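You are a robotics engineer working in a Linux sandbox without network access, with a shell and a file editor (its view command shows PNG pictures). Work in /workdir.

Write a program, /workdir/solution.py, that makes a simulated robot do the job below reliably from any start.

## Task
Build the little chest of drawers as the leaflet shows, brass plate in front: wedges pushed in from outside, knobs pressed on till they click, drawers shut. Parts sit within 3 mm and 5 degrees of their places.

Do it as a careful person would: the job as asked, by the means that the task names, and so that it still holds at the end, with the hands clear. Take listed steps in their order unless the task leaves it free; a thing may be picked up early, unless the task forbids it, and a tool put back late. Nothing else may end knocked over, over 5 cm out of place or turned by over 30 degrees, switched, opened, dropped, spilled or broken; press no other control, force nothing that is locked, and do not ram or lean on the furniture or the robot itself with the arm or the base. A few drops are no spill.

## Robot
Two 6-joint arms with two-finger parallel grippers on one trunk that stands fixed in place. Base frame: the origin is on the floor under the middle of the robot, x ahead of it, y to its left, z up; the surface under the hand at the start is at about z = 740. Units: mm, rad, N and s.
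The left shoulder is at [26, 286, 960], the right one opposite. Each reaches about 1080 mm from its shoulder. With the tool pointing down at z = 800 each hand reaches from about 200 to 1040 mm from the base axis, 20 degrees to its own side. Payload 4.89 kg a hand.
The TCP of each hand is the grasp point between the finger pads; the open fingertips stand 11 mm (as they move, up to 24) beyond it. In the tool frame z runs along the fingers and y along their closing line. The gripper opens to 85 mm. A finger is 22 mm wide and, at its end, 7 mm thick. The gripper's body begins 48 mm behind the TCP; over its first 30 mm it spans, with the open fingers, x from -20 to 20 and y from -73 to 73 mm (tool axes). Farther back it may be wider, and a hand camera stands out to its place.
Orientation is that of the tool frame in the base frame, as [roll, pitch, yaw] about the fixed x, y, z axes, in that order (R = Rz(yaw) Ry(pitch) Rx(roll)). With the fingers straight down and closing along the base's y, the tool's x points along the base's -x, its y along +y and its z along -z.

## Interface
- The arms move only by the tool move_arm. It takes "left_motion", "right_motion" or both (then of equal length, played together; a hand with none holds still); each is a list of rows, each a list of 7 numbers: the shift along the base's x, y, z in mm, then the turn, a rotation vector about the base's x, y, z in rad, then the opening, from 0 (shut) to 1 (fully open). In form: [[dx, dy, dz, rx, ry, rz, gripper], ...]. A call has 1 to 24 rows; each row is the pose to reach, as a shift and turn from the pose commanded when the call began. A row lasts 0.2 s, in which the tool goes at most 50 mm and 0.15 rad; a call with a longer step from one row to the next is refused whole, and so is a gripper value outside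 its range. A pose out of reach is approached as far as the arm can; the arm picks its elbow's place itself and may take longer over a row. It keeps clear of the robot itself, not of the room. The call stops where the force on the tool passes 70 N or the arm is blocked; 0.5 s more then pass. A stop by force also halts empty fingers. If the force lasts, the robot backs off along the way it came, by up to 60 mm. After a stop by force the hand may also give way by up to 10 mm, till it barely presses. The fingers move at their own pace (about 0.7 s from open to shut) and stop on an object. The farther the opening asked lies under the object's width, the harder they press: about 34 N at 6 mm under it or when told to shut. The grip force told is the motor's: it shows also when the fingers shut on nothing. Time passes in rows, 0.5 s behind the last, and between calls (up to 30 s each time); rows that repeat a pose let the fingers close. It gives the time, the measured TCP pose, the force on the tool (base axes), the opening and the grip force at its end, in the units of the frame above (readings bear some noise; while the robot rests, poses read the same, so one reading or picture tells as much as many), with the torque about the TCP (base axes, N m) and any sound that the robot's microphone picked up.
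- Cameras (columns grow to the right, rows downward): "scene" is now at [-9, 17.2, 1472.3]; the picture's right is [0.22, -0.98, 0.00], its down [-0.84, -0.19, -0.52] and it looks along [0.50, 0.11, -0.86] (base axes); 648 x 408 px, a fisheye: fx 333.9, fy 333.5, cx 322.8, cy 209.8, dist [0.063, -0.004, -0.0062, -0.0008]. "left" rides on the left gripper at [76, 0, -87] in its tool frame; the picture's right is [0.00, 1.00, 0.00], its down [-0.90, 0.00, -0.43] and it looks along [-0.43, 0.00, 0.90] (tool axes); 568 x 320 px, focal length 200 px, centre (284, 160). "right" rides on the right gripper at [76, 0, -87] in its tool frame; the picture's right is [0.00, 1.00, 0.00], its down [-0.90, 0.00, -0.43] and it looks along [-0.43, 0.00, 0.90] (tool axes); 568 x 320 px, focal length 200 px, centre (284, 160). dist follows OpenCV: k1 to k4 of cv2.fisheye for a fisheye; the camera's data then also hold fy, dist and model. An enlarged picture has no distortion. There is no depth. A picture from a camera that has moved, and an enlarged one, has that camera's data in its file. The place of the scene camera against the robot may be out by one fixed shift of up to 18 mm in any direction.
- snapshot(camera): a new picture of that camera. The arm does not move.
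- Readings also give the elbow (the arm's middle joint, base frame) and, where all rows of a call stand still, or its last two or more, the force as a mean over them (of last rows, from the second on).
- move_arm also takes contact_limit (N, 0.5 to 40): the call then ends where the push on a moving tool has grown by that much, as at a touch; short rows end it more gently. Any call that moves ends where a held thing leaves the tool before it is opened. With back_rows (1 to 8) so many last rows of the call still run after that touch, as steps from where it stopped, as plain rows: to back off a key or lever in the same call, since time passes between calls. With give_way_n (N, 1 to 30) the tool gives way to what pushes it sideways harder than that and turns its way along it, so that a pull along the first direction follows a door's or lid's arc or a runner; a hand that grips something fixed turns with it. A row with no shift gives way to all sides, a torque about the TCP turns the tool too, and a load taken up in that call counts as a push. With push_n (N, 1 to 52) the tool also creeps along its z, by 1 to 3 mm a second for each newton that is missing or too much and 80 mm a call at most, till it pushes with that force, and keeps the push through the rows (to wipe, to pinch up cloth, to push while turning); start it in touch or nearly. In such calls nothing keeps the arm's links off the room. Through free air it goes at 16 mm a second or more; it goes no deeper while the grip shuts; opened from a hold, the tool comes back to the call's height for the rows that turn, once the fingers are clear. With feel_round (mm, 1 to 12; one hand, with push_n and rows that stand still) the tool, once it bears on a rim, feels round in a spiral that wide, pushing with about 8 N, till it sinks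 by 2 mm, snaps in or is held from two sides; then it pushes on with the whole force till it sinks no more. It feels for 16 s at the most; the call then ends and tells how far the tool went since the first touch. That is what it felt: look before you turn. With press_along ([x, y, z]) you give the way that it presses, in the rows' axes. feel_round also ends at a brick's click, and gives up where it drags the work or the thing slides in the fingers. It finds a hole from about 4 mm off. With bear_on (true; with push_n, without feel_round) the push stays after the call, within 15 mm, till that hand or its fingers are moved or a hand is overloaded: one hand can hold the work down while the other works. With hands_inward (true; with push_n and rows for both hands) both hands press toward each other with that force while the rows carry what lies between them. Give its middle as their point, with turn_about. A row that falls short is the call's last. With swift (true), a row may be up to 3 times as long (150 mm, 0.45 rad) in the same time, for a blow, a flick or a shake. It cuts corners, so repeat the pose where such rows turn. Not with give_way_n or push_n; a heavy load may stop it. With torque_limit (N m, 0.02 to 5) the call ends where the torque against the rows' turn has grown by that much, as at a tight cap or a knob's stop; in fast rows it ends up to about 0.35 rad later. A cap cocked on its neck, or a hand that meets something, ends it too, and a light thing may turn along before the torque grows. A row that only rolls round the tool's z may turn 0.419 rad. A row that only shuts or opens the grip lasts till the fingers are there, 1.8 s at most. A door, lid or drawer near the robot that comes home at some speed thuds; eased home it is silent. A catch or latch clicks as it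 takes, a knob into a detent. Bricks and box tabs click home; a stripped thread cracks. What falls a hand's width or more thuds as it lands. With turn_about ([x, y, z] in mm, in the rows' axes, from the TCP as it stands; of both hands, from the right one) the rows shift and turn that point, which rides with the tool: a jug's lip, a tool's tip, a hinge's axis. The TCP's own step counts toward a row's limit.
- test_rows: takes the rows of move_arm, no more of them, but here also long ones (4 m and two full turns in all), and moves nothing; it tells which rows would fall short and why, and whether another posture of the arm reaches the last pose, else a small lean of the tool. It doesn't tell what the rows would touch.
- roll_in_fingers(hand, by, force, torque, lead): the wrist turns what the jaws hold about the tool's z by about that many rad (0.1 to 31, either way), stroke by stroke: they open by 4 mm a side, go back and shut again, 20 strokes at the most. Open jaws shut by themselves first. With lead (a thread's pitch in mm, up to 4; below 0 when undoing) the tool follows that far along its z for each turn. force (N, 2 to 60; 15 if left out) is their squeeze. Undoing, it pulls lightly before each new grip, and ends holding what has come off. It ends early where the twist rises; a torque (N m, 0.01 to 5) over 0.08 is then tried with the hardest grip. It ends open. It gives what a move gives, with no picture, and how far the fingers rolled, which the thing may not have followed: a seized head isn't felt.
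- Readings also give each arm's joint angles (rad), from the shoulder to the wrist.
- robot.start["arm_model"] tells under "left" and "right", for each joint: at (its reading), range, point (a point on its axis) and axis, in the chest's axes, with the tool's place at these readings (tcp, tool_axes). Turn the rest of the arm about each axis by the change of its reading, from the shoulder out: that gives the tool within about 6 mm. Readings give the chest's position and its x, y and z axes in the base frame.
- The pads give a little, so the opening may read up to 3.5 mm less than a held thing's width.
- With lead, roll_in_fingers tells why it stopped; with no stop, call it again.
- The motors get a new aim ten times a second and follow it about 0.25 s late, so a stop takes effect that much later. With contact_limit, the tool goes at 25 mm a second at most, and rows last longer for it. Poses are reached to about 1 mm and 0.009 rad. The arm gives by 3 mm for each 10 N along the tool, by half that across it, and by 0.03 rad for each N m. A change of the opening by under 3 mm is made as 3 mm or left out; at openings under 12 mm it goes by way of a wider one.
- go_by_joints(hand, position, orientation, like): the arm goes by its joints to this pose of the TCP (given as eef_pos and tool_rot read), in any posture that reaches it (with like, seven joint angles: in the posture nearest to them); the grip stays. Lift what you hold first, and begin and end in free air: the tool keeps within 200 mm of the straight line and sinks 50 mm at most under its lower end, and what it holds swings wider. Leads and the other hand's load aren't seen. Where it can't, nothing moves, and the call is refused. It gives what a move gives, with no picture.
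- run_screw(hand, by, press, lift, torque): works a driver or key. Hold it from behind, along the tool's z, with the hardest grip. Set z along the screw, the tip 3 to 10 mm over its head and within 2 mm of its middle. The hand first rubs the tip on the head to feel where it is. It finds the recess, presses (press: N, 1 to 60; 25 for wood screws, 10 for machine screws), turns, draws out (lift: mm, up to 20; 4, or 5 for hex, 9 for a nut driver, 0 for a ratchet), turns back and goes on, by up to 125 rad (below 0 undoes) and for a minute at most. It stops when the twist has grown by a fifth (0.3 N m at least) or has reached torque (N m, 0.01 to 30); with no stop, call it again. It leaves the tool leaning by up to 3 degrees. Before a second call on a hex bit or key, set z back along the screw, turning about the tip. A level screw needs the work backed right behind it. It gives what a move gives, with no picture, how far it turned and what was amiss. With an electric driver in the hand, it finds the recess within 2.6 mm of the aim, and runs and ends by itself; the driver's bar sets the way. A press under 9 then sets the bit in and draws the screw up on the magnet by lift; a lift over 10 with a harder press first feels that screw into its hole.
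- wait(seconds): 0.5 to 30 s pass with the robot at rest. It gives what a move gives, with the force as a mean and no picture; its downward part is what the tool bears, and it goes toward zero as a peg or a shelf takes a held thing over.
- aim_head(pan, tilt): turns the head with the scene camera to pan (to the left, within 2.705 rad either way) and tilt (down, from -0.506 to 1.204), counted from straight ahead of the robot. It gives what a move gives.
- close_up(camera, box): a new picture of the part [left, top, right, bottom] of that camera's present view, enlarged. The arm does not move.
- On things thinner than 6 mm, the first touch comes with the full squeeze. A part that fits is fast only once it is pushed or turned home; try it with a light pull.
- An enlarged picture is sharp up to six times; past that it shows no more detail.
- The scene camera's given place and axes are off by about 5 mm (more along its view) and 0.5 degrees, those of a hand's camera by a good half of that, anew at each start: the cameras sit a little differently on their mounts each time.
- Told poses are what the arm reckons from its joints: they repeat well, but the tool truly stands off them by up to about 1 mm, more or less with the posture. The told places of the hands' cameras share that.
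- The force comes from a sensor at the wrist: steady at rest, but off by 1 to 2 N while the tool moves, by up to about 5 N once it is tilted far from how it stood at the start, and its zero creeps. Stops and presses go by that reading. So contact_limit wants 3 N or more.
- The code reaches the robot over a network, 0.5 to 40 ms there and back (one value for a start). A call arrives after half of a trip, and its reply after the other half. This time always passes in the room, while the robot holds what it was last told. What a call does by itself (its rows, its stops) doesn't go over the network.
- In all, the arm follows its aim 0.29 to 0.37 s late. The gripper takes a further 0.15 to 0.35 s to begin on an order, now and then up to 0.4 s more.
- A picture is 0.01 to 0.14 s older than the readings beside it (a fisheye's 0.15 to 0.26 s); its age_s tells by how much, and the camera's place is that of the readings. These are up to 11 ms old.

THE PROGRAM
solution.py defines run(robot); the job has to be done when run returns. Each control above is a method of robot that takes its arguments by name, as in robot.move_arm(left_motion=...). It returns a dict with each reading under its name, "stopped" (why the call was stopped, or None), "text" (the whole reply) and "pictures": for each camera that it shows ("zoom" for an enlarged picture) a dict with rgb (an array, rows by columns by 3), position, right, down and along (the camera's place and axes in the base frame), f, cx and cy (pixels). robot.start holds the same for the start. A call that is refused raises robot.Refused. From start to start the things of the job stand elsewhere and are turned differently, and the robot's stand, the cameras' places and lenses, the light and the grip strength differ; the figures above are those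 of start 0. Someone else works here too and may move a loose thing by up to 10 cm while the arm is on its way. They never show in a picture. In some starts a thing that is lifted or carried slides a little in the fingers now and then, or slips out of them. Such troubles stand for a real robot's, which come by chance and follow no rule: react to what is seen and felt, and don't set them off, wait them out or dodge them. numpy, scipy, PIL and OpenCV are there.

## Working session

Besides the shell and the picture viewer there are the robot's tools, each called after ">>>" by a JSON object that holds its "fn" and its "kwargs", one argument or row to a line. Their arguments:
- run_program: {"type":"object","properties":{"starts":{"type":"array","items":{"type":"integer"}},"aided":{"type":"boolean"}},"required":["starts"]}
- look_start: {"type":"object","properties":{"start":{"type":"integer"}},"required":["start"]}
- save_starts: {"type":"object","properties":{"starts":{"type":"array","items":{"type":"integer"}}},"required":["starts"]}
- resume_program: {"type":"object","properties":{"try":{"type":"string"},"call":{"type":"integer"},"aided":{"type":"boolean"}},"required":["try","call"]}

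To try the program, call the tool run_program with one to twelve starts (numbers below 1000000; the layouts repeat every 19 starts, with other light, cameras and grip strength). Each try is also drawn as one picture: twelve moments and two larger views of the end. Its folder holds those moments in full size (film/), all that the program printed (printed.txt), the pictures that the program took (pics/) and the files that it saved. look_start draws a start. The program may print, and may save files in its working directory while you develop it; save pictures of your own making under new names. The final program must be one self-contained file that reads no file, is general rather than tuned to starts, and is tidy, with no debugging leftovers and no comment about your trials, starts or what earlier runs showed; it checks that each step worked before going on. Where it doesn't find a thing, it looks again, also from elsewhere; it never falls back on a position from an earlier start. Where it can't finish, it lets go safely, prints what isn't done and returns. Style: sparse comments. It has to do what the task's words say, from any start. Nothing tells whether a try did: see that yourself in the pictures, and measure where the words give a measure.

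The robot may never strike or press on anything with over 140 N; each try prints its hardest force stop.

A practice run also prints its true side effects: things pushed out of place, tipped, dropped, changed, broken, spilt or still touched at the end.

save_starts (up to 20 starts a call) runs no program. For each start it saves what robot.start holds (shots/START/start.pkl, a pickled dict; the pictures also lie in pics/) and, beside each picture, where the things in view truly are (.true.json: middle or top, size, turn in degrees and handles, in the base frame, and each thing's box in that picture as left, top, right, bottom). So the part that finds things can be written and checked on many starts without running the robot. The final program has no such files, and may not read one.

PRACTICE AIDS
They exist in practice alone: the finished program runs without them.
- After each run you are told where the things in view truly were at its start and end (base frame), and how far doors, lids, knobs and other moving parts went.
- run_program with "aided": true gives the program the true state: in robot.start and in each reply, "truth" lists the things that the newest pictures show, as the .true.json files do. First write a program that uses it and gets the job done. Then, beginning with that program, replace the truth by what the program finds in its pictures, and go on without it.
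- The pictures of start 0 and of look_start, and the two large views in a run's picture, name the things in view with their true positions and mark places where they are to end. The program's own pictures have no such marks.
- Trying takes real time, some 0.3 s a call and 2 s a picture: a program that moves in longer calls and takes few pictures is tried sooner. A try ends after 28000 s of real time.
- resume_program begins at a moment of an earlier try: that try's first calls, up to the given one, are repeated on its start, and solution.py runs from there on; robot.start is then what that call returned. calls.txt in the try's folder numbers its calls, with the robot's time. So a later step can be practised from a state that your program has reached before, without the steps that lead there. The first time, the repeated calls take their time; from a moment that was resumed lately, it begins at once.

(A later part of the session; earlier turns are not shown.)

```bash
cd /workdir && cat src/j_job.py src/c_parts.py
```

```text
# ---------------------------------------------------------------- the job

class Job(Crew):
    def __init__(self, robot):
        super().__init__(robot)
        self.steps, self.sited, self.courier, self.misses = list(PLACES), False, None, 0

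    def site_plinth(self):
        """Stands the plinth where both hands can work at its front."""
        site, in_the_way = best_site(self.scene, self.hands)
        note('site at', site[:3, 3], heading_of(site[:3, 0]))
        for thing in in_the_way:
            self.carry(thing, [shift(*(self.free_spots(thing, site)[0] - thing.middle)[:2]) @ thing.pose])
        self.carry(self.chest, [site])
        self.sited = self.chest

    def offset(self, thing, slot):
        """Shift and turn of the thing from the slot, in the chest's axes."""
        return step_between(slot, inv(self.chest.pose) @ thing.pose)

    def shortfall(self, thing, slot, way):
        """How far the thing has yet to go along the way; endless if it is not in line with the slot."""
        offset = self.offset(thing, slot)
        in_line = np.linalg.norm(np.cross(offset[:3], way)) < 3 and np.linalg.norm(offset[3:]) < rad(5)
        return -offset[:3] @ way if in_line and offset[:3] @ way < 3 else np.inf

    def fetch(self, kind, slot, way):
        """Takes up a part so that it can go into the slot; returns the hand."""
        fitting, direction = FITTINGS[kind], self.chest.pose[:3, :3] @ way
        goals = [shift(*-direction * fitting.short) @ self.chest.pose @ slot @ alike for alike in ALIKE[kind]]

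        def judge(things):
            return grasp_plan(self.scene, self.hands, things, goals, direction, fitting.lean, fitting.run - fitting.short)

        if not self.scene.all(kind):
            raise Failed(f'no {kind} is to be seen')
        # A knob that lies is the hardest to hold, so it goes first, to the lower drawers, where the fingers have most room.
        lower_knob = kind == 'knob' and slot[2, 3] < SHELF_LEVEL
        lying = [thing for thing in self.scene.all(kind) if lower_knob and thing.pose[2, 2] < 0.9]
        plan = lying and self.eased_plan(lying, judge) or self.eased_plan(self.scene.all(kind), judge)
        if plan is None:
            raise Failed(f'there is no way to take the {kind}')
        change = ALIKE[kind][plan.goal]
        self.take(plan._replace(grip=change @ plan.grip, alike=plan.alike @ inv(change)))
        return plan.hand

    def sighted_hole(self, hand, slot, tool):
        """The held knob's slot as its hole shows it, from just under or over the tool pose; the drawers have play."""
        room, guess = self.room(hand), self.chest.pose @ slot
        for pose in (raised(tool, height) for height in (-12, 0, 30)):
            knob = [(hand.thing.shape, pose @ hand.grip)]
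            if room.gap(pose, hand.body) > 4 and len(edge_slopes(hand.imagined(pose), HOLE_RIM, guess, knob)) > 42:
                hand.settle(pose, 1.0, contact_limit=10)
                view = hand.look(place(guess, HOLE_RIM.points))
                fit = Fit([view], HOLE_RIM, guess, leeway((4, 0, 3), (0, 0, 0), self.chest.pose), knob)
                note('  hole', step_between(tool, pose)[2], fit.count, fit.match, (inv(self.chest.pose) @ fit.pose - slot)[:3, 3])
                show('hole', view, [(HOLE_RIM, fit.pose)])
                if fit.match > 0.6:
                    return inv(self.chest.pose) @ fit.pose
        return slot

    def insert(self, hand, slot, way):
        """Leads the held part into the chest as far as the fingers can, and lets it go; a knob only once it has clicked."""
        thing, helper = hand.thing, self.other(hand)
        fitting, level, knob = FITTINGS[thing.kind], not way[2], thing.kind == 'knob'

        def tool(short):
            return self.chest.pose @ shift(*(Z * fitting.play - way * short)) @ slot @ inv(hand.grip)

        away = fitting.run + (18 if level else 25)
        self.make_way(hand)
        self.travel(hand, tool(away))
        for attempt in range(4):
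            passing = [tool(away), tool(fitting.short), backed(tool(fitting.short), HOVER)]
            for rank in range(0, 6, 2):
                self.watch(helper, passing, thing, rank + 3 * (attempt // 2) + self.streak)
                if self.examine(hand, slot):
                    break
            room, direction = self.room(hand), self.chest.pose[:3, :3] @ way
            short = next((short for short in np.linspace(fitting.short, fitting.short * 1.3, 4)
                          if room.body_gap(hand.hold.body, tool(short), 1) > 0), None)
            if short is None:
                self.courier = None
                raise Failed(f'the {thing.kind} has shifted too far in the fingers')
            held = level and (attempt > 0 or knob) and self.steady(helper, passing)
            if held and self.sees_chest(hand):
                self.examine(hand, slot)  # the chest creeps as it is pressed down
            if knob:
                slot = self.sighted_hole(hand, slot, tool(away))
            tries = np.roll(nudges(self.chest.pose, way, 1.7 if knob else 1.1), min(1 - self.misses, 0), axis=0)
            tries = tries[:1 + 4 * min(self.misses, 2) * (held or not level)]
            hand.way_out, clicks = tool(away), self.link.clicks
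            inside = max(fitting.inside, short) if level else fitting.inside
            entered = hand.feel_in(tool(fitting.run + 3), tool(inside), fitting.force, tries, 2.0 if knob else 3.5)
            note('  entered', attempt, entered, short, step_between(tool(inside), hand.pose)[:3] @ self.chest.pose[:3, :3], hand.reading('ft_force'))
            if entered and knob:
                hand.press(direction, FIRM + 3 * min(self.misses, 2), 12)
            if self.link.clicks > clicks if knob else entered and inside < 0:
                self.let_go(hand)
                return helper.withdraw()
            helper.withdraw()
            if entered and not knob:
                if held:
                    self.watch(helper, passing, thing)
                self.examine(hand, slot, [shift(*direction * (fitting.run - inside))] * level)
                corners = thing.shape.corners
                out = (place(self.chest.pose @ slot, corners) - place(thing.pose, corners)) @ direction
                note('  seen', self.offset(thing, slot) * [1, 1, 1, 57, 57, 57], out.min(), out.max(), inside)
                if (out.mean() if level else out.max()) < inside + 4:
                    rest = max(out.mean() - short, 0) if level else out.max() + 1.5
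                    hand.glide(shift(*direction * rest) @ hand.aim, pace=4, contact_limit=fitting.force)
                    return self.let_go(hand)
            hand.withdraw()
            self.misses += 1
        raise Failed(f'the {thing.kind} does not go in')

    def push_home(self, hand, thing, slot, way, force):
        """Pushes a part the rest of its way with the shut fingertips; returns the hand that did it."""
        face = place(slot, FACES[thing.kind]) + 14 * Z * (thing.kind == 'drawer' and slot[2, 3] < 1)
        out, direction = self.shortfall(thing, slot, way), self.chest.pose[:3, :3] @ way

        def tool(short, tilt, spin):
            tips = self.chest.pose @ shift(*face - short * way) @ pointing(heading_of(way), tilt)
            return tips @ shift(11, 0, -fingertip(0)) @ turn(Z, spin)

        first = self.hands[int(way[0] < 0)] if way[0] else hand
        for pusher, alone in ((first, first is not hand), (first, True), (self.other(first), True)):
            if alone:
                self.make_way(pusher)
            room, helper = self.room(pusher, thing), self.other(pusher)
            for stance in itertools.product((10, 3, 18) if thing.kind == 'wedge' else (42, 35, 50, 28), (0, 180)):
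                start, end = tool(out + 12, *stance), tool(-0.8, *stance)
                if not (room.clears(start, gripper(0, 0)) and room.clears(tool(3, *stance), gripper(0, 0))):
                    continue
                self.travel(pusher, start, 0)
                pusher.way_out = backed(shift(*-6 * direction) @ end, HOVER)
                if force and self.steady(helper, [start, end, pusher.way_out]):
                    pusher.glide(pusher.corrected(tool(3, *stance)), pace=4, contact_limit=8)
                    pusher.press(direction, force, 12)
                else:
                    pusher.glide(pusher.corrected(end), pace=4, contact_limit=8)
                note('  pushed', stance, step_between(end, pusher.pose)[:3] @ self.chest.pose[:3, :3], pusher.reading('ft_force'))
                pusher.way_out, thing.pose = backed(shift(*-6 * direction) @ pusher.aim, HOVER), self.chest.pose @ slot
                pusher.withdraw()
                helper.withdraw()
                return pusher
        raise Failed(f'there is no room to push the {thing.kind}')

    def seat(self, hand, thing, slot, way, clicks):
        """Checks, by its click or by sight, that a part is home; one that goes in sideways is pushed till it is."""
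        kind = thing.kind
        for pushes in range(4):
            if kind == 'knob' and self.link.clicks > clicks:
                return
            if pushes or kind == 'knob':
                self.watch(self.other(hand), [], thing)
            frame = shift(*(thing.pose - self.chest.pose)[:3, 3]) @ self.chest.pose
            self.measure(hand, thing, slot, 1.5 + 5 * np.abs(way), (2, 2, 2), frame)
            out = self.shortfall(thing, slot, way)
            note('  sits', self.offset(thing, slot) * [1, 1, 1, 57, 57, 57])
            pressed = pushes > 0 or kind not in ('wedge', 'knob')
            if pressed and out < (2.2 if pushes < 2 and not way[2] else 3):
                return
            if way[2] or out > FITTINGS[kind].run or pushes == 3:
                break
            firm = kind in ('wedge', 'knob') or pushes > 0 and out > 4
            hand = self.push_home(hand, thing, slot, way, firm * (FIRM + 6 * (pushes + (kind == 'knob'))))
        raise Failed(f'the {kind} does not sit in its place')

    def lodged(self, kind, slot, way):
        """The part that is known to be in the slot, or on its way into it."""
        deep = 3 if way[2] else FITTINGS[kind].run - 2
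        return next((thing for thing in self.scene.all(kind) if self.shortfall(thing, slot, way) < deep), None)

    def visit_slot(self, kind, slot, way):
        point = place(self.chest.pose @ slot, SHAPES[kind].middle)
        if way[2]:
            return self.visit(point, 25, 250, heading_of(self.chest.pose[:3, 1]) + (0, 40, -40)[self.streak % 3])
        direction = self.chest.pose[:3, :3] @ way
        heading = heading_of(direction) + (0, 25, -25)[self.streak % 3]
        return self.visit(point - 0.5 * FITTINGS[kind].run * direction, 35, 230, heading)

    def look_in_chest(self, kind, slot, way):
        """Looks for a missing part all along its way in."""
        hand, chest, scene = self.visit_slot(kind, slot, way), self.chest, self.scene
        if hand is None:
            raise Failed(f'no hand can look for the {kind} in the chest')
        view, found = hand.look(swollen(chest, 40)), []
        fit = Fit([view], chest.shape, chest.pose, leeway((14, 14, 2), (0.3, 0.3, 4)), scene.besides(chest))
        if scene.sureness(view, chest, fit) < 0.4:
            raise Failed('the chest is not to be seen')
        chest.pose = fit.pose
        for short in range(0, FITTINGS[kind].run + 1, 10):
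            thing = Thing(kind, chest.pose @ shift(*-short * way) @ slot)
            fit = Fit([view], thing.shape, thing.pose, leeway(2 + 5 * np.abs(way), (3, 3, 3), chest.pose), scene.besides())
            found.append((scene.sureness(view, thing, fit) * (fit.count > 25), fit.pose))
        sureness, pose = max(found, key=lambda one: one[0])
        note('  in chest', kind, np.array([one[0] for one in found]))
        if sureness > 0.5:
            scene.things.append(Thing(kind, pose))
        show('in chest', view, scene.besides())

    def mount(self, kind, slot, way):
        thing, clicks = self.lodged(kind, slot, way), self.link.clicks
        if thing and not self.courier:
            hand = self.visit_slot(kind, slot, way)
            if hand is None:
                raise Failed(f'no hand can get a view of the {kind}')
            self.watch(self.other(hand), [], thing)
        else:
            hand = self.courier = self.courier or self.fetch(kind, slot, way)
            thing = hand.thing
            self.insert(hand, slot, way)
            self.courier = None
        try:
            self.seat(hand, thing, slot, way, clicks)
        except TROUBLES:
            self.forget(thing)
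            raise
        self.scene.build_in(thing, slot)

    def back_out(self, hand):
        if hand.thing:
            self.link.call('wait', seconds=1.0)
        if hand.thing and not hand.holds():
            self.scene.wanted[hand.thing.kind] += 1
            hand.thing, self.lost_at = None, place(hand.pose @ hand.grip, hand.thing.shape.middle)
        if self.courier is hand and not hand.thing:
            self.courier = None
        hand.withdraw()

    def put_back(self, hand):
        """Sets a held part down where it came from or, if it now sits wrongly in the fingers for that, at a free spot."""
        thing = hand.thing
        if not thing:
            return
        hand.mishaps[thing.kind] += 1
        self.make_way(hand)
        room, rests = self.room(hand), [hand.source, *RESTS.get(thing.kind, [])[:1], hand.pose @ hand.grip]
        for pose in itertools.chain([hand.source], (pose for rest in rests for pose in self.laid_out(thing, rest))):
            lowest = place(pose @ inv(hand.grip), hand.hold.body.corners)[:, 2].min()
            pose = raised(pose, max(TABLE - lowest, 0))
            tool = pose @ inv(hand.grip)
            if room.body_gap(hand.body, tool, 1) > -1 and room.reaches(raised(tool, 25)):
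                return self.set_down(hand, pose)
        raise Failed(f'there is no place to put the {thing.kind} down')

    def take_stock(self):
        """Finds out where everything is, at the start and after a setback."""
        for hand in self.hands:
            self.back_out(hand)
        found = self.overview()
        if self.scene.all('plinth'):
            for hand in self.hands:
                if hand.lens is None:
                    self.calibrate(hand)
        if self.sited:
            for thing in found:
                if thing.kind != 'leaflet' and not thing.sure:
                    self.confirm(thing)
            if self.scene.all('plinth') and self.scene.missing(self.steps[0][0]) > 0:
                self.look_in_chest(*self.steps[0])
        self.hunt()
        if self.streak % 3 == 0:
            self.courier = None
        for hand in self.hands:
            if hand is not self.courier:
                self.put_back(hand)
        for hand in self.hands:
            if hand.lens is None:
                self.calibrate(hand)
        bare = len(self.steps) == len(PLACES)
        if bare and self.sited is not self.chest and not self.courier and not self.lodged(*self.steps[0]):
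            self.site_plinth()

    def finish(self):
        """Leaves the hands empty and clear of everything."""
        for action, hand in itertools.product((self.back_out, self.put_back, self.put_back, self.park), self.hands):
            with contextlib.suppress(*TROUBLES):
                action(hand)

    def build(self):
        setbacks = 0
        while self.steps and self.streak < 8 and setbacks < 25:
            try:
                if self.streak or not self.sited:
                    self.take_stock()
                checkpoint(self)
                self.mount(*self.steps[0])
                self.steps, self.streak, self.misses = self.steps[1:], 0, 0
            except TROUBLES as trouble:
                print('Setback:', trouble)
                trace(self, trouble)
                self.streak, setbacks = self.streak + 1, setbacks + 1
        self.finish()
        print('Not done: ' + ', '.join(kind for kind, _, _ in self.steps) if self.steps else 'The chest is built.')


def run(robot):
    Job(robot).build()

# ---------------------------------------------------------------- the parts
# Axes as in the finished chest: x to the right, y to the back, z up, from the middle of the plinth's top.

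HEIGHT = 82.0
SHOULDER = 1.0
SHELF_LEVEL = 37.45
SHELF_GROOVE = (both(50), (SHELF_LEVEL, SHELF_LEVEL + 8.7))
BACK_GROOVE = (35.0, 41.7)
KNOB_HOLE = shift(0, -40, 18.3) @ turn(X, 90)


def tenon(half):
    return hull(box(both(6), both(half), (-11.8, SHOULDER)), box(both(4.8), both(half - 1.2), (-13,)))


def side_solids(inward):
    groove = sorted((2.5 * inward, 7 * inward))
    return (cut((both(6), both(46), (SHOULDER, HEIGHT)), (groove, *SHELF_GROOVE), (groove, BACK_GROOVE, (-1, 90)))
            + cut((both(6), both(18), (HEIGHT, 112)), (both(7), both(4.3), (94.1, 103.1)))
            + [hull(box(both(6), both(18), (112,)), box(both(4), both(16), (115,))), tenon(25)])


SOLIDS = {
    'plinth': cut((both(92), both(56), (-18, 0)),
                  ((-70.3, -57.7), both(25.3), (-15, 1)), ((57.7, 70.3), both(25.3), (-15, 1)),
                  (both(6.3), (-26.3, 14.3), (-15, 1)), (both(62), BACK_GROOVE, (-4, 1))),
    'left side': side_solids(1),
    'right side': side_solids(-1),
    'partition': cut((both(6), both(40), (SHOULDER, HEIGHT)),
                     ((2.5, 7), *SHELF_GROOVE), ((-7, -2.5), *SHELF_GROOVE)) + [tenon(20)],
    'back': [hull(box(both(61), both(3), (-2.8, 81)), box(both(59.8), both(1.8), (-4,)))],
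    'cover': cut((both(96), both(56), (0, 12)),
                 ((-70.4, -57.6), both(18.4), (-1, 13)), ((57.6, 70.4), both(18.4), (-1, 13)))
    + [hull(box(both(26), both(8), (12, 29.4)), box(both(20), both(8), (34,)))],
    'wedge': [box((-21.9, -8.1), both(6.9), (0, 13.9)),
              hull(box((-8.1,), both(4), (0, 8.55)), box((17.6,), both(4), (0, 6.75)), box((22,), both(2.6), (1.1, 5.5)))],
    'shelf': [hull(box(both(29.15), both(38.7), (0, 8)), box(both(27.9), both(40), (1.25, 6.75)))],
    'drawer': cut((both(25.45), (-40, 38), (0, 35.9)), (both(21.5), (-28, 35.2), (4.2, 40)))
    + [hull(box(both(25.45), (38,), (0, 35.9)), box(both(24.4), (40,), (1, 34.9))),
       place(KNOB_HOLE, hull(ring(3.3, -1), ring(3.3, 0.1)))],
    'knob': [hull(ring(2, -8), ring(3, -6), ring(3, 0)), hull(ring(5.5, 0), ring(4.5, 5.5)),
             hull(ring(4.5, 5.5), ring(7.5, 8.6), ring(7.5, 16.5), ring(5, 18))],
    'rack': cut((both(85), (-50, 100), (-22, 0)),
                ((-66.7, -53.3), both(25.7), (-14, 1)), ((53.3, 66.7), both(25.7), (-14, 1)),
                (both(6.7), both(20.7), (-14, 1)), (both(62.5), (78.3, 85.7), (-16, 1))),
    'knob block': [box(both(34), both(34), (-18, 0))],
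    'leaflet': [hull(box(both(210), (0, 3), (0,)), box(both(210), (139, 142), (265,))), box(both(210), (1, 193), (0, 2))],
}
SPACING = {'wedge': 0.8, 'knob': 0.7, 'drawer': 1.5, 'leaflet': 6.0}
SHAPES = {kind: Shape(solids, SPACING.get(kind, 2.0)) for kind, solids in SOLIDS.items()}
SHAPES['knob'].soft |= SHAPES['knob'].points[:, 2] < 16  # its lower ridges show only as outline
HOLE_RIM = Shape([hull(ring(3.3, -0.1, 24), ring(3.3, 0, 24))], 0.7)

# Where each part belongs, in the order of the leaflet, and the way along which it goes in.
PLACES = [
    ('left side', shift(-64), -Z), ('right side', shift(64), -Z), ('partition', shift(y=-6), -Z),
    ('back', shift(y=38.35), -Z), ('cover', shift(z=HEIGHT), -Z),
    ('wedge', shift(-62.2, 0, HEIGHT + 12), X), ('wedge', shift(62.2, 0, HEIGHT + 12) @ turn(Z, 180), -X),
    *(('shelf', shift(x, -6, SHELF_LEVEL), Y) for x in both(32)),
    *(('drawer', shift(x, -5, z), Y) for z in (SHELF_LEVEL + 8, 0) for x in both(32)),
    *(('knob', shift(x, -5, z) @ KNOB_HOLE, Y) for z in (0, SHELF_LEVEL + 8) for x in both(32)),
]
IN_RACK = {'left side': shift(-60), 'right side': shift(60), 'partition': shift(), 'back': shift(0, 82, -12)}
IN_BLOCK = [shift(x, y) for x in both(19) for y in both(19)]
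SEATS = {'rack': list(IN_RACK.items()), 'knob block': [('knob', seat) for seat in IN_BLOCK]}
PERIOD = {'cover': 180, 'shelf': 180, 'knob block': 90}
COLOUR = {'plinth': 'dark', 'cover': 'dark', 'knob': 'dark', 'left side': 'red', 'right side': 'red', 'partition': 'red',
          'shelf': 'red', 'back': 'pale', 'wedge': 'pale', 'drawer': 'pale', 'rack': 'blond', 'knob block': 'blond',
          'leaflet': 'white'}

# The turns in which a part may lie on the table, the usual one first.
LEVEL, ON_FACES = np.eye(4), [turn(Y, 90), turn(Y, -90)]
RESTS = {
    'left side': ON_FACES, 'right side': ON_FACES, 'partition': ON_FACES[:1], 'back': [turn(X, 90)],
    'wedge': [LEVEL, turn(X, 90), turn(X, -90), turn(X, 180), turn(Y, -90)],
    'drawer': [LEVEL, *ON_FACES, turn(X, 90), turn(X, -90), turn(X, 180)],
    'knob': [turn(X, 90), turn(X, 77), turn(X, 180)],
}


def resting(shape, rest, level=TABLE):
    """The shape turned so, lying at that level with its middle over the origin."""
    middle = place(rest, shape.middle)
    return shift(-middle[0], -middle[1], level - place(rest, shape.corners)[:, 2].min()) @ rest
```

```bash
cd /workdir && cat src/h_grasp.py; cat dev/rerun2.py; for r in runs/029_*; do echo $r; ls $r; grep -E "SETBACK|^== " $r/log.txt | head -60; done
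```

```text
# ---------------------------------------------------------------- grasps

class Hold:
    """A way to pinch a part: along an axis through a point, which lies so deep in the pads and so far off their middle."""

    def __init__(self, point, axis, width, depths, slides=(0,), play=10.0, cost=0.0):
        self.width, self.opening = width, min(width + play, SPAN)
        self.body = gripper(round(width + 3.2, 1), self.opening)
        self.tips = box(both(11), both(width / 2), (fingertip(width),))
        grips, costs = [], []
        for closing, angle in itertools.product((axis, -axis), range(0, 360, 5)):
            along = place(turn(axis, angle), np.roll(np.abs(axis), 1))
            frame = shift(*point)
            frame[:3, :3] = np.c_[np.cross(closing, along), closing, along]
            for depth, slide in itertools.product(depths, slides):
                grips.append(frame @ shift(-slide, 0, depth - fingertip(width)))
                costs.append(cost + 0.2 * abs(depth - depths[0]) + 0.05 * abs(slide))
        self.grips, self.costs = np.array(grips), np.array(costs)


SIDE_HOLDS = [Hold((0, 0, 102), X, 12, (14, 9)), Hold((0, 0, 100), Y, 36, (4, 1, -2), (0, -4, 4), cost=4)]
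HOLDS = {
    'plinth': [Hold((x, -1, 0), X, 51.4, (6,), play=5.6) for x in both(32)],
    'rack': [Hold((x, 0, 0), X, 46.6, (6,), play=6.3) for x in both(30)],
    'knob block': [Hold((0, 0, -6), axis, 68, (6,), (0, -12, 12), play=9) for axis in (X, Y)],
    'left side': SIDE_HOLDS,
    'right side': SIDE_HOLDS,
    'partition': [Hold((0, 0, 70), X, 12, (12, 7)), Hold((0, 0, 68), Y, 80, (4, 1, -2), (0, -4, 4), cost=4)],
    'back': [Hold((x, 0, 71), Y, 6, (12, 7, 3), cost=0.03 * abs(x) - 0.6) for x in (*both(22), *both(32), *both(43))],
    'cover': [Hold((0, 0, 24), Y, 16, (9, 6, 3), play=14)],
    'wedge': [Hold((-15, 0, 7), Y, 14, (2, 3.5, 0.5), (0, -3, 3, -5, 5)), Hold((0, 0, 4), X, 43.9, (1, -1), cost=1)],
    'shelf': [Hold((0, -27, 4), X, 58.3, (3.3, 2.3, 1.3, 0.3), play=9),
              Hold((0, 0, 4), X, 58.3, (3.3,), cost=0.3), Hold((0, 0, 4), Y, 80, (3.3,), cost=2)],
    'drawer': [Hold((0, -27, 24), X, 50.9, (8, 3, 0), play=9), Hold((0, 0, 21), X, 50.9, (6, 0), cost=0.3),
               Hold((0, 27, 24), X, 50.9, (6, 0), cost=1), Hold((0, 0, 18), Y, 80, (3, -3), cost=2)],
    'knob': [Hold((0, 0, 12.5), X, 15, (7, 5.5, 4, 2.5), (0, -2, 2, -4, 4, -6, 6), play=8),
             Hold((0, 0, 12.5), X, 15, (1.6, 1.1), (0, 1.4, 2.2, 2.8), play=8, cost=1.3),
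             Hold((0, 0, 5), Z, 26, (5, 3), (0, -3, 3, -6, 6), play=7, cost=1)],
}

# Turns that leave a part as it was.
ALIKE = collections.defaultdict(lambda: [LEVEL], {
    'partition': [LEVEL, turn(Z, 180)], 'back': [LEVEL, turn(Z, 180)], 'cover': [LEVEL, turn(Z, 180)],
    'shelf': [a @ b for a in (LEVEL, turn(Z, 180)) for b in (LEVEL, shift(z=8) @ turn(Y, 180))],
    'knob': [turn(Z, angle) for angle in range(0, 360, 15)],
})

# How a part goes in. How far short of home it meets the chest, is surely inside, and is let go;
# the lean of the tool towards the chest; the play above its bed; the force that tells of a rim.
Fitting = collections.namedtuple('Fitting', 'run inside short lean play force')
FITTINGS = {
    **dict.fromkeys(('left side', 'right side', 'partition'), Fitting(13, -1.5, 0, 0, 0, 16)),
    'back': Fitting(86, 78.5, 0, 0, 0, 16),
    'cover': Fitting(33, -1.5, 0, 0, 0, 20),
    'wedge': Fitting(30, 13, 13, 15, 1.2, 6),
    'shelf': Fitting(80, 69, 38, 10, 0.35, 6),
    'drawer': Fitting(90, 69, 42, 20, 0.35, 6),
    'knob': Fitting(8, 2, 0, 40, 0, 5),
}
# Where the fingertips push a part home.
FACES = {'wedge': (-21.9, 0, 6.5), 'shelf': (0, -40, 4), 'drawer': (0, -40, 12), 'knob': (0, 0, 18)}
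HOVER = 45.0
FIRM = 12.0

Plan = collections.namedtuple('Plan', 'hand thing hold grip alike goal cost')


def backed(tool, distance):
    return tool @ shift(z=-distance)


def grasp_plan(scene, hands, things, goals, way=-Z, lean=0, run=0, goal_costs=0.0):
    """The cheapest way for one of the hands to take one of the things and bring it to one of the goals, or None.

    Going in at a goal takes a run along the way."""
    kind, goals, options = things[0].kind, np.array(goals), []
    for hand, hold in itertools.product(hands, HOLDS[kind]):
        puts = Posture(hand.shoulder, goals[:, None] @ hold.grips)
        if way[2] < -0.5:
            off = puts.tilt / 25
        else:
            wished = pointing(heading_of(way), lean)[:3, 2]
            off = np.degrees(np.arccos(np.clip(puts.tools[..., :3, 2] @ wished, -1, 1))) / 12
        camera_ahead = puts.tools[..., :3, 0] @ (way * (1, 1, 0)) > 0.1
        put_costs = puts.strain() + np.where(off < 3, off ** 2, np.inf) + (1 + lean / 8) * camera_ahead
        put_costs += np.reshape(goal_costs, (-1, 1))
        usable = np.flatnonzero(np.isfinite(put_costs.min(0)))
        for thing in things:
            picks = Posture(hand.shoulder, (thing.pose @ np.array(ALIKE[kind]))[:, None] @ hold.grips[usable])
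            pick_costs = picks.strain() + (picks.tilt / 45) ** 2 + 2 * hand.mishaps[kind]
            pick_costs[(picks.tools[..., 2, :3] @ hold.tips.T).min(-1) + picks.tools[..., 2, 3] < TABLE + 0.5] = np.inf
            totals = hold.costs[usable] + pick_costs.min(0) + put_costs[:, usable].min(0)
            options += [(totals[k], hand, thing, hold, usable[k], pick_costs[:, k], put_costs[:, usable[k]])
                        for k in np.flatnonzero(np.isfinite(totals))]

    @functools.lru_cache(None)
    def room(hand, *without):
        other = hands[hand is hands[0]]
        return Room(hand, scene.table, scene.besides(*without), Posture(other.shoulder, other.berth).balls(SPAN))

    @functools.lru_cache(None)
    def can_put(hand, thing, hold, i, goal):
        passing = [goals[goal], *straight(goals[goal], shift(*-way * (run + 20)) @ goals[goal], 20)]
        tools = [pose @ hold.grips[i] for pose in passing] + [backed(goals[goal] @ hold.grips[i], 30)]
        if not all(room(hand, thing, *scene.riders(thing)).clears(tool, hold.body) for tool in tools):
            return False
        beside_chest = room(hand, thing, *scene.all('plinth'))
        return not run or all(beside_chest.body_gap(thing.shape, pose, 2) > 1 for pose in passing)

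    def can_pick(hand, thing, hold, i, alike):
        tool = thing.pose @ ALIKE[kind][alike] @ hold.grips[i]
        passing = tool, backed(tool, 15), backed(tool, HOVER), raised(tool, 30), raised(tool, 70)
        return all(room(hand).clears(pose, hold.body) for pose in passing)

    def first(costs, most, fits):
        return next((k for k in np.argsort(costs)[:most] if np.isfinite(costs[k]) and fits(k)), None)

    best = None
    for total, hand, thing, hold, i, pick_costs, put_costs in sorted(options, key=lambda option: option[0])[:2000]:
        if best and total > best.cost - 0.5:
            break
        goal = first(put_costs, 3, functools.partial(can_put, hand, thing, hold, i))
        alike = None if goal is None else first(pick_costs, 12, functools.partial(can_pick, hand, thing, hold, i))
        if alike is not None:
            ends = thing.pose @ ALIKE[kind][alike], goals[goal]
            cost = hold.costs[i] + pick_costs[alike] + put_costs[goal] + sum(
                room(hand, thing, *scene.riders(thing)).tightness(hold.body, end @ hold.grips[i]) for end in ends)
            if not best or cost < best.cost:
                best = Plan(hand, thing, hold, hold.grips[i], ALIKE[kind][alike], goal, cost)
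    return best


def distances(thing, spots, heading, *areas):
    """How far the thing is from rectangles (middle, half size) laid at each of the spots."""
    points = place(thing.pose, thing.shape.points[::1 + len(thing.shape.points) // 100])
    local = place(turn(Z, -heading), points[None] - spots[:, None])[..., :2]
    return [np.linalg.norm((np.abs(local - middle) - half).clip(0), axis=2).min(1) for middle, half in areas]


def best_site(scene, hands):
    """Where the chest stands with its front towards the robot and room to work, and the parts that are in the way there."""
    chest = scene.all('plinth')[0]
    spots = box(np.arange(500, 800, 12), np.arange(-160, 340, 12), (TABLE + 18,))
    tools = [(0, shift(-90, 0, 115) @ pointing(0, 15)), (0, shift(64, 0, 180) @ pointing(90)),
             (1, shift(90, 0, 115) @ pointing(180, 15)), (1, shift(-32, -70, 30) @ pointing(90, 42)),
             (1, shift(-32, -90, 80) @ pointing(90, 10))]
    upright = [shift(x, 0, 30) @ pointing(heading) for x in both(32) for heading in both(90)]
    best = np.inf, None, []
    for heading in np.arange(min(heading_of(scene.table.pose[:3, 0]), -90) - 10, -64, 7.5):
        sites = np.array([shift(*spot) for spot in spots]) @ turn(Z, heading)
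        cost = 0.002 * np.linalg.norm(spots - chest.pose[:3, 3], axis=1)
        cost += sum(Posture(hands[side].shoulder, sites @ tool).strain() for side, tool in tools)
        cost += np.min([Posture(hand.shoulder, chest.pose @ grip).strain() + Posture(hand.shoulder, sites @ grip).strain()
                        for hand in hands for grip in upright], axis=0)
        for corners, least in ((box(both(96), both(56), (0,)), 25), (box(both(60), (-140,), (0,)), -200)):
            margin = scene.table.margin(spots[:, None] + place(turn(Z, heading), corners)).min(1)
            cost += np.where(margin > least, 2 * np.exp(-margin.clip(-40) / 40), np.inf)
        hindrances = {}
        for thing in scene.things:
            if thing is not chest:
                beside, ahead = distances(thing, spots, heading, ((0, 0), (96, 56)), ((0, -120), (65, 65)))
                weight, reach = {'leaflet': (5, 45), 'cover': (2, 20)}.get(thing.kind, (4, 25))
                hindrance = np.where(beside > 10, weight * np.exp(-beside / reach), np.inf)
                hindrance += {'cover': 0, 'drawer': 2, 'wedge': 0.5}.get(thing.kind, 6) * np.exp(-ahead / 15)
                if thing.kind in ('drawer', 'wedge', 'shelf', 'cover'):
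                    hindrances[thing] = hindrance
                    hindrance = hindrance.clip(max=3)
                cost += hindrance
        i = cost.argmin()
        if cost[i] < best[0]:
            best = cost[i], sites[i], [thing for thing, hindrance in hindrances.items() if hindrance[i] > 3]
    note('site', best[0], [t.kind for t in best[2]])
    if best[1] is None:
        raise Failed('there is no room for the chest')
    return best[1:]
# feeds a run's stored pictures to the current code on a kinematic robot, from a hand-made state
import sys; sys.path.insert(0,'dev')
from lib import *
import lib
run='027_start129597'
class R:
    class Refused(Exception): pass
    start=pickle.load(open('shots/129597/start.pkl','rb'))
job=Job(R())
IMS=[]
lib.show=lambda name,view,items:IMS.append(overlay(view,items,2))
def head(calls):
    pics=[pic_of(run,c) for c in calls]
    job.link.call=lambda *a,**k:None; job.link.rested=True
    job.link.close_up=lambda cam,box:pics.pop(0)
job.park_both=lambda:None
head(range(5,9)); job.overview()
print([(t.kind,t.middle.round()) for t in job.scene.things])
truth={'plinth':[(759,0,749)],'cover':[(657,200,757)],'shelf':[(365,-88,744),(660,-328,744)],'drawer':[(520,7,758),(450,-40,758),(636,-82,758),(559,-122,758)]}
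for k,ps in truth.items():
    for t in job.scene.all(k):
        p=min(ps,key=lambda p:np.linalg.norm(t.middle-p)); t.pose=shift(*(p-t.middle))@t.pose; t.sure=True
job.head.learn(job.scene.things)
for kind,slot,way in PLACES[:6]:
    job.scene.build_in(min(job.scene.all(kind),key=lambda t:t.middle[0]),slot)
job.chest.pose=shift(754,44,758)@turn(Z,-123); job.chest.pixel=None; job.steps=PLACES[6:]
for h in job.hands:
    job.link.readings=dict(job.link.readings); job.link.readings[h.name+'_eef_pos']=h.berth[:3,3].tolist(); job.link.readings[h.name+'_tool_rot']=Rotation.from_matrix(h.berth[:3,:3]).as_euler('xyz').tolist(); h.aim=h.berth; h.lens=LEVEL
def tell():
    for w in job.scene.all('wedge'): print('  wedge',w.middle,'x',w.pose[:3,0],'z',w.pose[:3,2],w.sure)
from replay import stage
lib.show=lambda name,view,items:IMS.append(overlay(view,items,2))
W=job.hands[1]

job.take=lambda plan:print('TAKE',plan.cost); job.bring=lambda *a:print('BRING',a[1][:3,2])
for k,rest in enumerate(RESTS['wedge']):
    print('---- rest',k)
    for w in job.scene.all('wedge'): job.scene.things.remove(w)
    job.scene.mirages=[]
    job.scene.things.append(Thing('wedge',shift(651,-219)@turn(Z,-135)@resting(SHAPES['wedge'],rest)))
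    for c in (295,305):
        head(range(c,c+4)); lib.NOTES=False; found=job.overview(); lib.NOTES=True; print('found',[t.kind for t in found]); tell()
        stage(job,run,{W:c+6},{W:24})
        try: job.inspect(W,job.scene.all('wedge')[0])
        except Failed as e: print(e)
        tell()
        try: job.fetch(*job.steps[0])
        except Failed as e: print(e)
runs/029_start129597
calls.txt
film
film.png
log.txt
pics
printed.txt
seen
solution.py
state112.pkl
state140.pkl
state185.pkl
state212.pkl
state259.pkl
state311.pkl
state351.pkl
state392.pkl
state433.pkl
state473.pkl
state512.pkl
state552.pkl
state590.pkl
state60.pkl
state629.pkl
state668.pkl
state84.pkl
== call 60 clock 121.0 real 128 cpu 26: left side
== call 84 clock 160.2 real 186 cpu 33: right side
== call 112 clock 207.4 real 257 cpu 40: partition
== call 140 clock 254.8 real 319 cpu 46: back
== call 185 clock 340.7 real 439 cpu 66: cover
== call 212 clock 386.6 real 501 cpu 71: wedge
== call 259 clock 468.9 real 653 cpu 81: wedge
== call 311 clock 563.8 real 809 cpu 93: shelf
== call 351 clock 634.1 real 924 cpu 104: shelf
== call 392 clock 709.2 real 1041 cpu 120: drawer
== call 433 clock 784.7 real 1173 cpu 136: drawer
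== call 473 clock 857.9 real 1301 cpu 152: drawer
== call 512 clock 926.4 real 1418 cpu 166: drawer
== call 552 clock 999.1 real 1544 cpu 183: knob
== call 590 clock 1078.2 real 1732 cpu 195: knob
== call 629 clock 1160.2 real 1917 cpu 209: knob
== call 668 clock 1238.6 real 2103 cpu 221: knob
runs/029_start90085
calls.txt
film
film.png
log.txt
pics
printed.txt
seen
solution.py
state106.pkl
state129.pkl
state177.pkl
state206.pkl
state255.pkl
state305.pkl
state344.pkl
state391.pkl
state433.pkl
state475.pkl
state515.pkl
state53.pkl
state555.pkl
state593.pkl
state634.pkl
state675.pkl
state83.pkl
== call 53 clock 106.3 real 118 cpu 26: left side
== call 83 clock 157.6 real 188 cpu 33: right side
== call 106 clock 197.2 real 243 cpu 38: partition
== call 129 clock 238.0 real 293 cpu 44: back
== call 177 clock 340.5 real 429 cpu 71: cover
== call 206 clock 393.8 real 497 cpu 78: wedge
== call 255 clock 486.2 real 658 cpu 88: wedge
== call 305 clock 581.0 real 818 cpu 100: shelf
== call 344 clock 650.9 real 928 cpu 112: shelf
== call 391 clock 734.7 real 1056 cpu 129: drawer
== call 433 clock 812.5 real 1189 cpu 146: drawer
== call 475 clock 888.0 real 1312 cpu 162: drawer
== call 515 clock 962.2 real 1438 cpu 176: drawer
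== call 555 clock 1038.7 real 1575 cpu 193: knob
== call 593 clock 1115.4 real 1741 cpu 204: knob
== call 634 clock 1193.0 real 1914 cpu 214: knob
== call 675 clock 1271.6 real 2100 cpu 225: knob
```

```bash
cd /workdir && cat runs/027_start129597/printed.txt; sed -n 225,330p runs/027_start129597/calls.txt | cut -c1-170; cat dev/rerun.py | tail -30; cat dev/replay.py | head -50
```

```text
Setback: the right side slipped out of the left hand
Setback: the left hand was stopped: stopped in row 2 (left hand): the held thing left the tool; the commanded pose is now the measured one
Setback: the wedge is not where it was
Setback: there is no way to take the wedge
Setback: there is no way to take the wedge
Setback: there is no way to take the wedge
Setback: there is no way to take the wedge
Setback: there is no way to take the wedge
Setback: there is no way to take the wedge
Setback: there is no way to take the wedge
Not done: wedge, shelf, shelf, drawer, drawer, drawer, drawer, knob, knob, knob, knob
225 422.6 s close_up
226 427.6 s move_arm
227 428.6 s move_arm
228 429.7 s move_arm
229 430.8 s move_arm
230 434.3 s move_arm
231 436.4 s move_arm
232 438.3 s move_arm
233 439.4 s wait
234 439.5 s close_up
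235 439.5 s close_up
236 446.9 s move_arm
237 448.2 s move_arm
238 451.4 s move_arm
239 452.5 s wait
240 452.5 s close_up
241 453.8 s move_arm
242 454.9 s move_arm
243 456.8 s move_arm
244 458.8 s move_arm
245 460.7 s move_arm
246 461.9 s move_arm
247 463.6 s move_arm
248 468.6 s move_arm
249 471.1 s move_arm
250 476.5 s move_arm
251 477.8 s move_arm
252 478.9 s wait
253 479.0 s close_up
254 479.1 s close_up
255 484.1 s move_arm
256 485.1 s move_arm
257 486.2 s move_arm
258 487.3 s move_arm
259 489.6 s move_arm
260 490.7 s wait
261 490.8 s close_up
262 490.8 s close_up
263 494.9 s move_arm
264 496.2 s move_arm
265 498.1 s move_arm
266 499.2 s wait
267 499.3 s close_up
268 499.4 s close_up
269 502.6 s move_arm
270 504.3 s move_arm
271 506.3 s move_arm
272 508.0 s move_arm
273 510.1 s move_arm
274 513.2 s move_arm
275 516.1 s move_arm
276 518.8 s move_arm
277 520.7 s move_arm
278 522.4 s move_arm
279 526.5 s move_arm
280 528.4 s move_arm
281 529.6 s wait
282 529.6 s close_up
283 529.7 s close_up
284 537.3 s move_arm
285 538.4 s move_arm
286 540.3 s move_arm
287 545.0 s move_arm
288 546.5 s move_arm
289 547.6 s wait
290 547.7 s close_up
291 555.7 s move_arm
292 557.8 s move_arm
293 558.8 s aim_head
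294 560.0 s wait
295 560.0 s close_up
296 560.1 s close_up
297 560.1 s close_up
298 560.2 s close_up
299 566.9 s move_arm
300 568.0 s wait
301 568.1 s close_up
302 574.7 s move_arm
303 575.7 s aim_head
304 576.9 s wait
305 576.9 s close_up
306 577.0 s close_up
307 577.0 s close_up
308 577.1 s close_up
309 583.5 s move_arm
310 584.6 s wait
311 584.7 s close_up
312 591.6 s move_arm
313 592.7 s aim_head
314 593.8 s wait
315 593.9 s close_up
316 593.9 s close_up
317 594.0 s close_up
318 594.0 s close_up
319 600.6 s move_arm
320 601.8 s wait
321 601.8 s close_up
322 608.4 s move_arm
323 609.4 s aim_head
324 610.6 s wait
325 610.6 s close_up
326 610.6 s close_up
327 610.7 s close_up
328 610.8 s close_up
329 616.9 s move_arm
330 618.0 s wait
truth={'plinth':[(759,0,749)],'cover':[(657,200,757)],'shelf':[(365,-88,744),(660,-328,744)],'drawer':[(520,7,758),(450,-40,758),(636,-82,758),(559,-122,758)]}
for k,ps in truth.items():
    for t in job.scene.all(k):
        p=min(ps,key=lambda p:np.linalg.norm(t.middle-p)); t.pose=shift(*(p-t.middle))@t.pose; t.sure=True
job.head.learn(job.scene.things)
for kind,slot,way in PLACES[:6]:
    job.scene.build_in(min(job.scene.all(kind),key=lambda t:t.middle[0]),slot)
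job.chest.pose=shift(754,44,758)@turn(Z,-123); job.chest.pixel=None; job.steps=PLACES[6:]
for h in job.hands:
    job.link.readings=dict(job.link.readings); job.link.readings[h.name+'_eef_pos']=h.berth[:3,3].tolist(); job.link.readings[h.name+'_tool_rot']=Rotation.from_matrix(h.berth[:3,:3]).as_euler('xyz').tolist(); h.aim=h.berth; h.lens=LEVEL
def tell():
    for w in job.scene.all('wedge'): print('  wedge',w.middle,'x',w.pose[:3,0],'z',w.pose[:3,2],w.sure)
from replay import stage
lib.show=lambda name,view,items:IMS.append(overlay(view,items,2))
W=job.hands[1]
w=job.scene.all('wedge')[0]; w.pose=shift(*(np.array((710,-177,747))-w.middle))@w.pose
stage(job,run,{W:290},{W:24})
try: job.inspect(W,w)
except Failed as e: print(e)
tell(); cv2.imwrite('/tmp/w290.png',IMS[-1][...,::-1])
for c in (295,305,315):
    head(range(c,c+4)); found=job.overview(); print('found',[t.kind for t in found]); tell()
    stage(job,run,{W:c+6},{W:24})
    try: job.inspect(W,job.scene.all('wedge')[0])
    except Failed as e: print(e)
    tell()
    cv2.imwrite(f'/tmp/w{c}.png',IMS[-1][...,::-1]); cv2.imwrite(f'/tmp/o{c}.png',IMS[-2][...,::-1])
    job.take=lambda plan:print('TAKE',plan.cost); job.bring=lambda *a:print('BRING',a[1][:3,2])
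    try: job.fetch(*job.steps[0])
    except Failed as e: print(e)
import sys; sys.path.insert(0,'dev')
from lib import *
import lib
def stage(job,run,calls,widths):
    """calls: {hand: call}; makes look() return the stored pictures"""
    for hand,call in calls.items():
        p=pic_of(run,call); tool=camera_pose(p)@inv(hand.mount)
        job.link.readings[hand.name+'_eef_pos']=tool[:3,3].tolist(); job.link.readings[hand.name+'_tool_rot']=Rotation.from_matrix(tool[:3,:3]).as_euler('xyz').tolist()
        job.link.readings[hand.name+'_grip_width']=widths[hand]; hand.opening=widths[hand]; hand.aim=hand.pose
    pics={h.name:pic_of(run,c) for h,c in calls.items()}
    job.link.close_up=lambda cam,box:pics[cam]; job.link.rested=True
IMS=[]
lib.show=lambda name,view,items:IMS.append(overlay(view,items,2))
```

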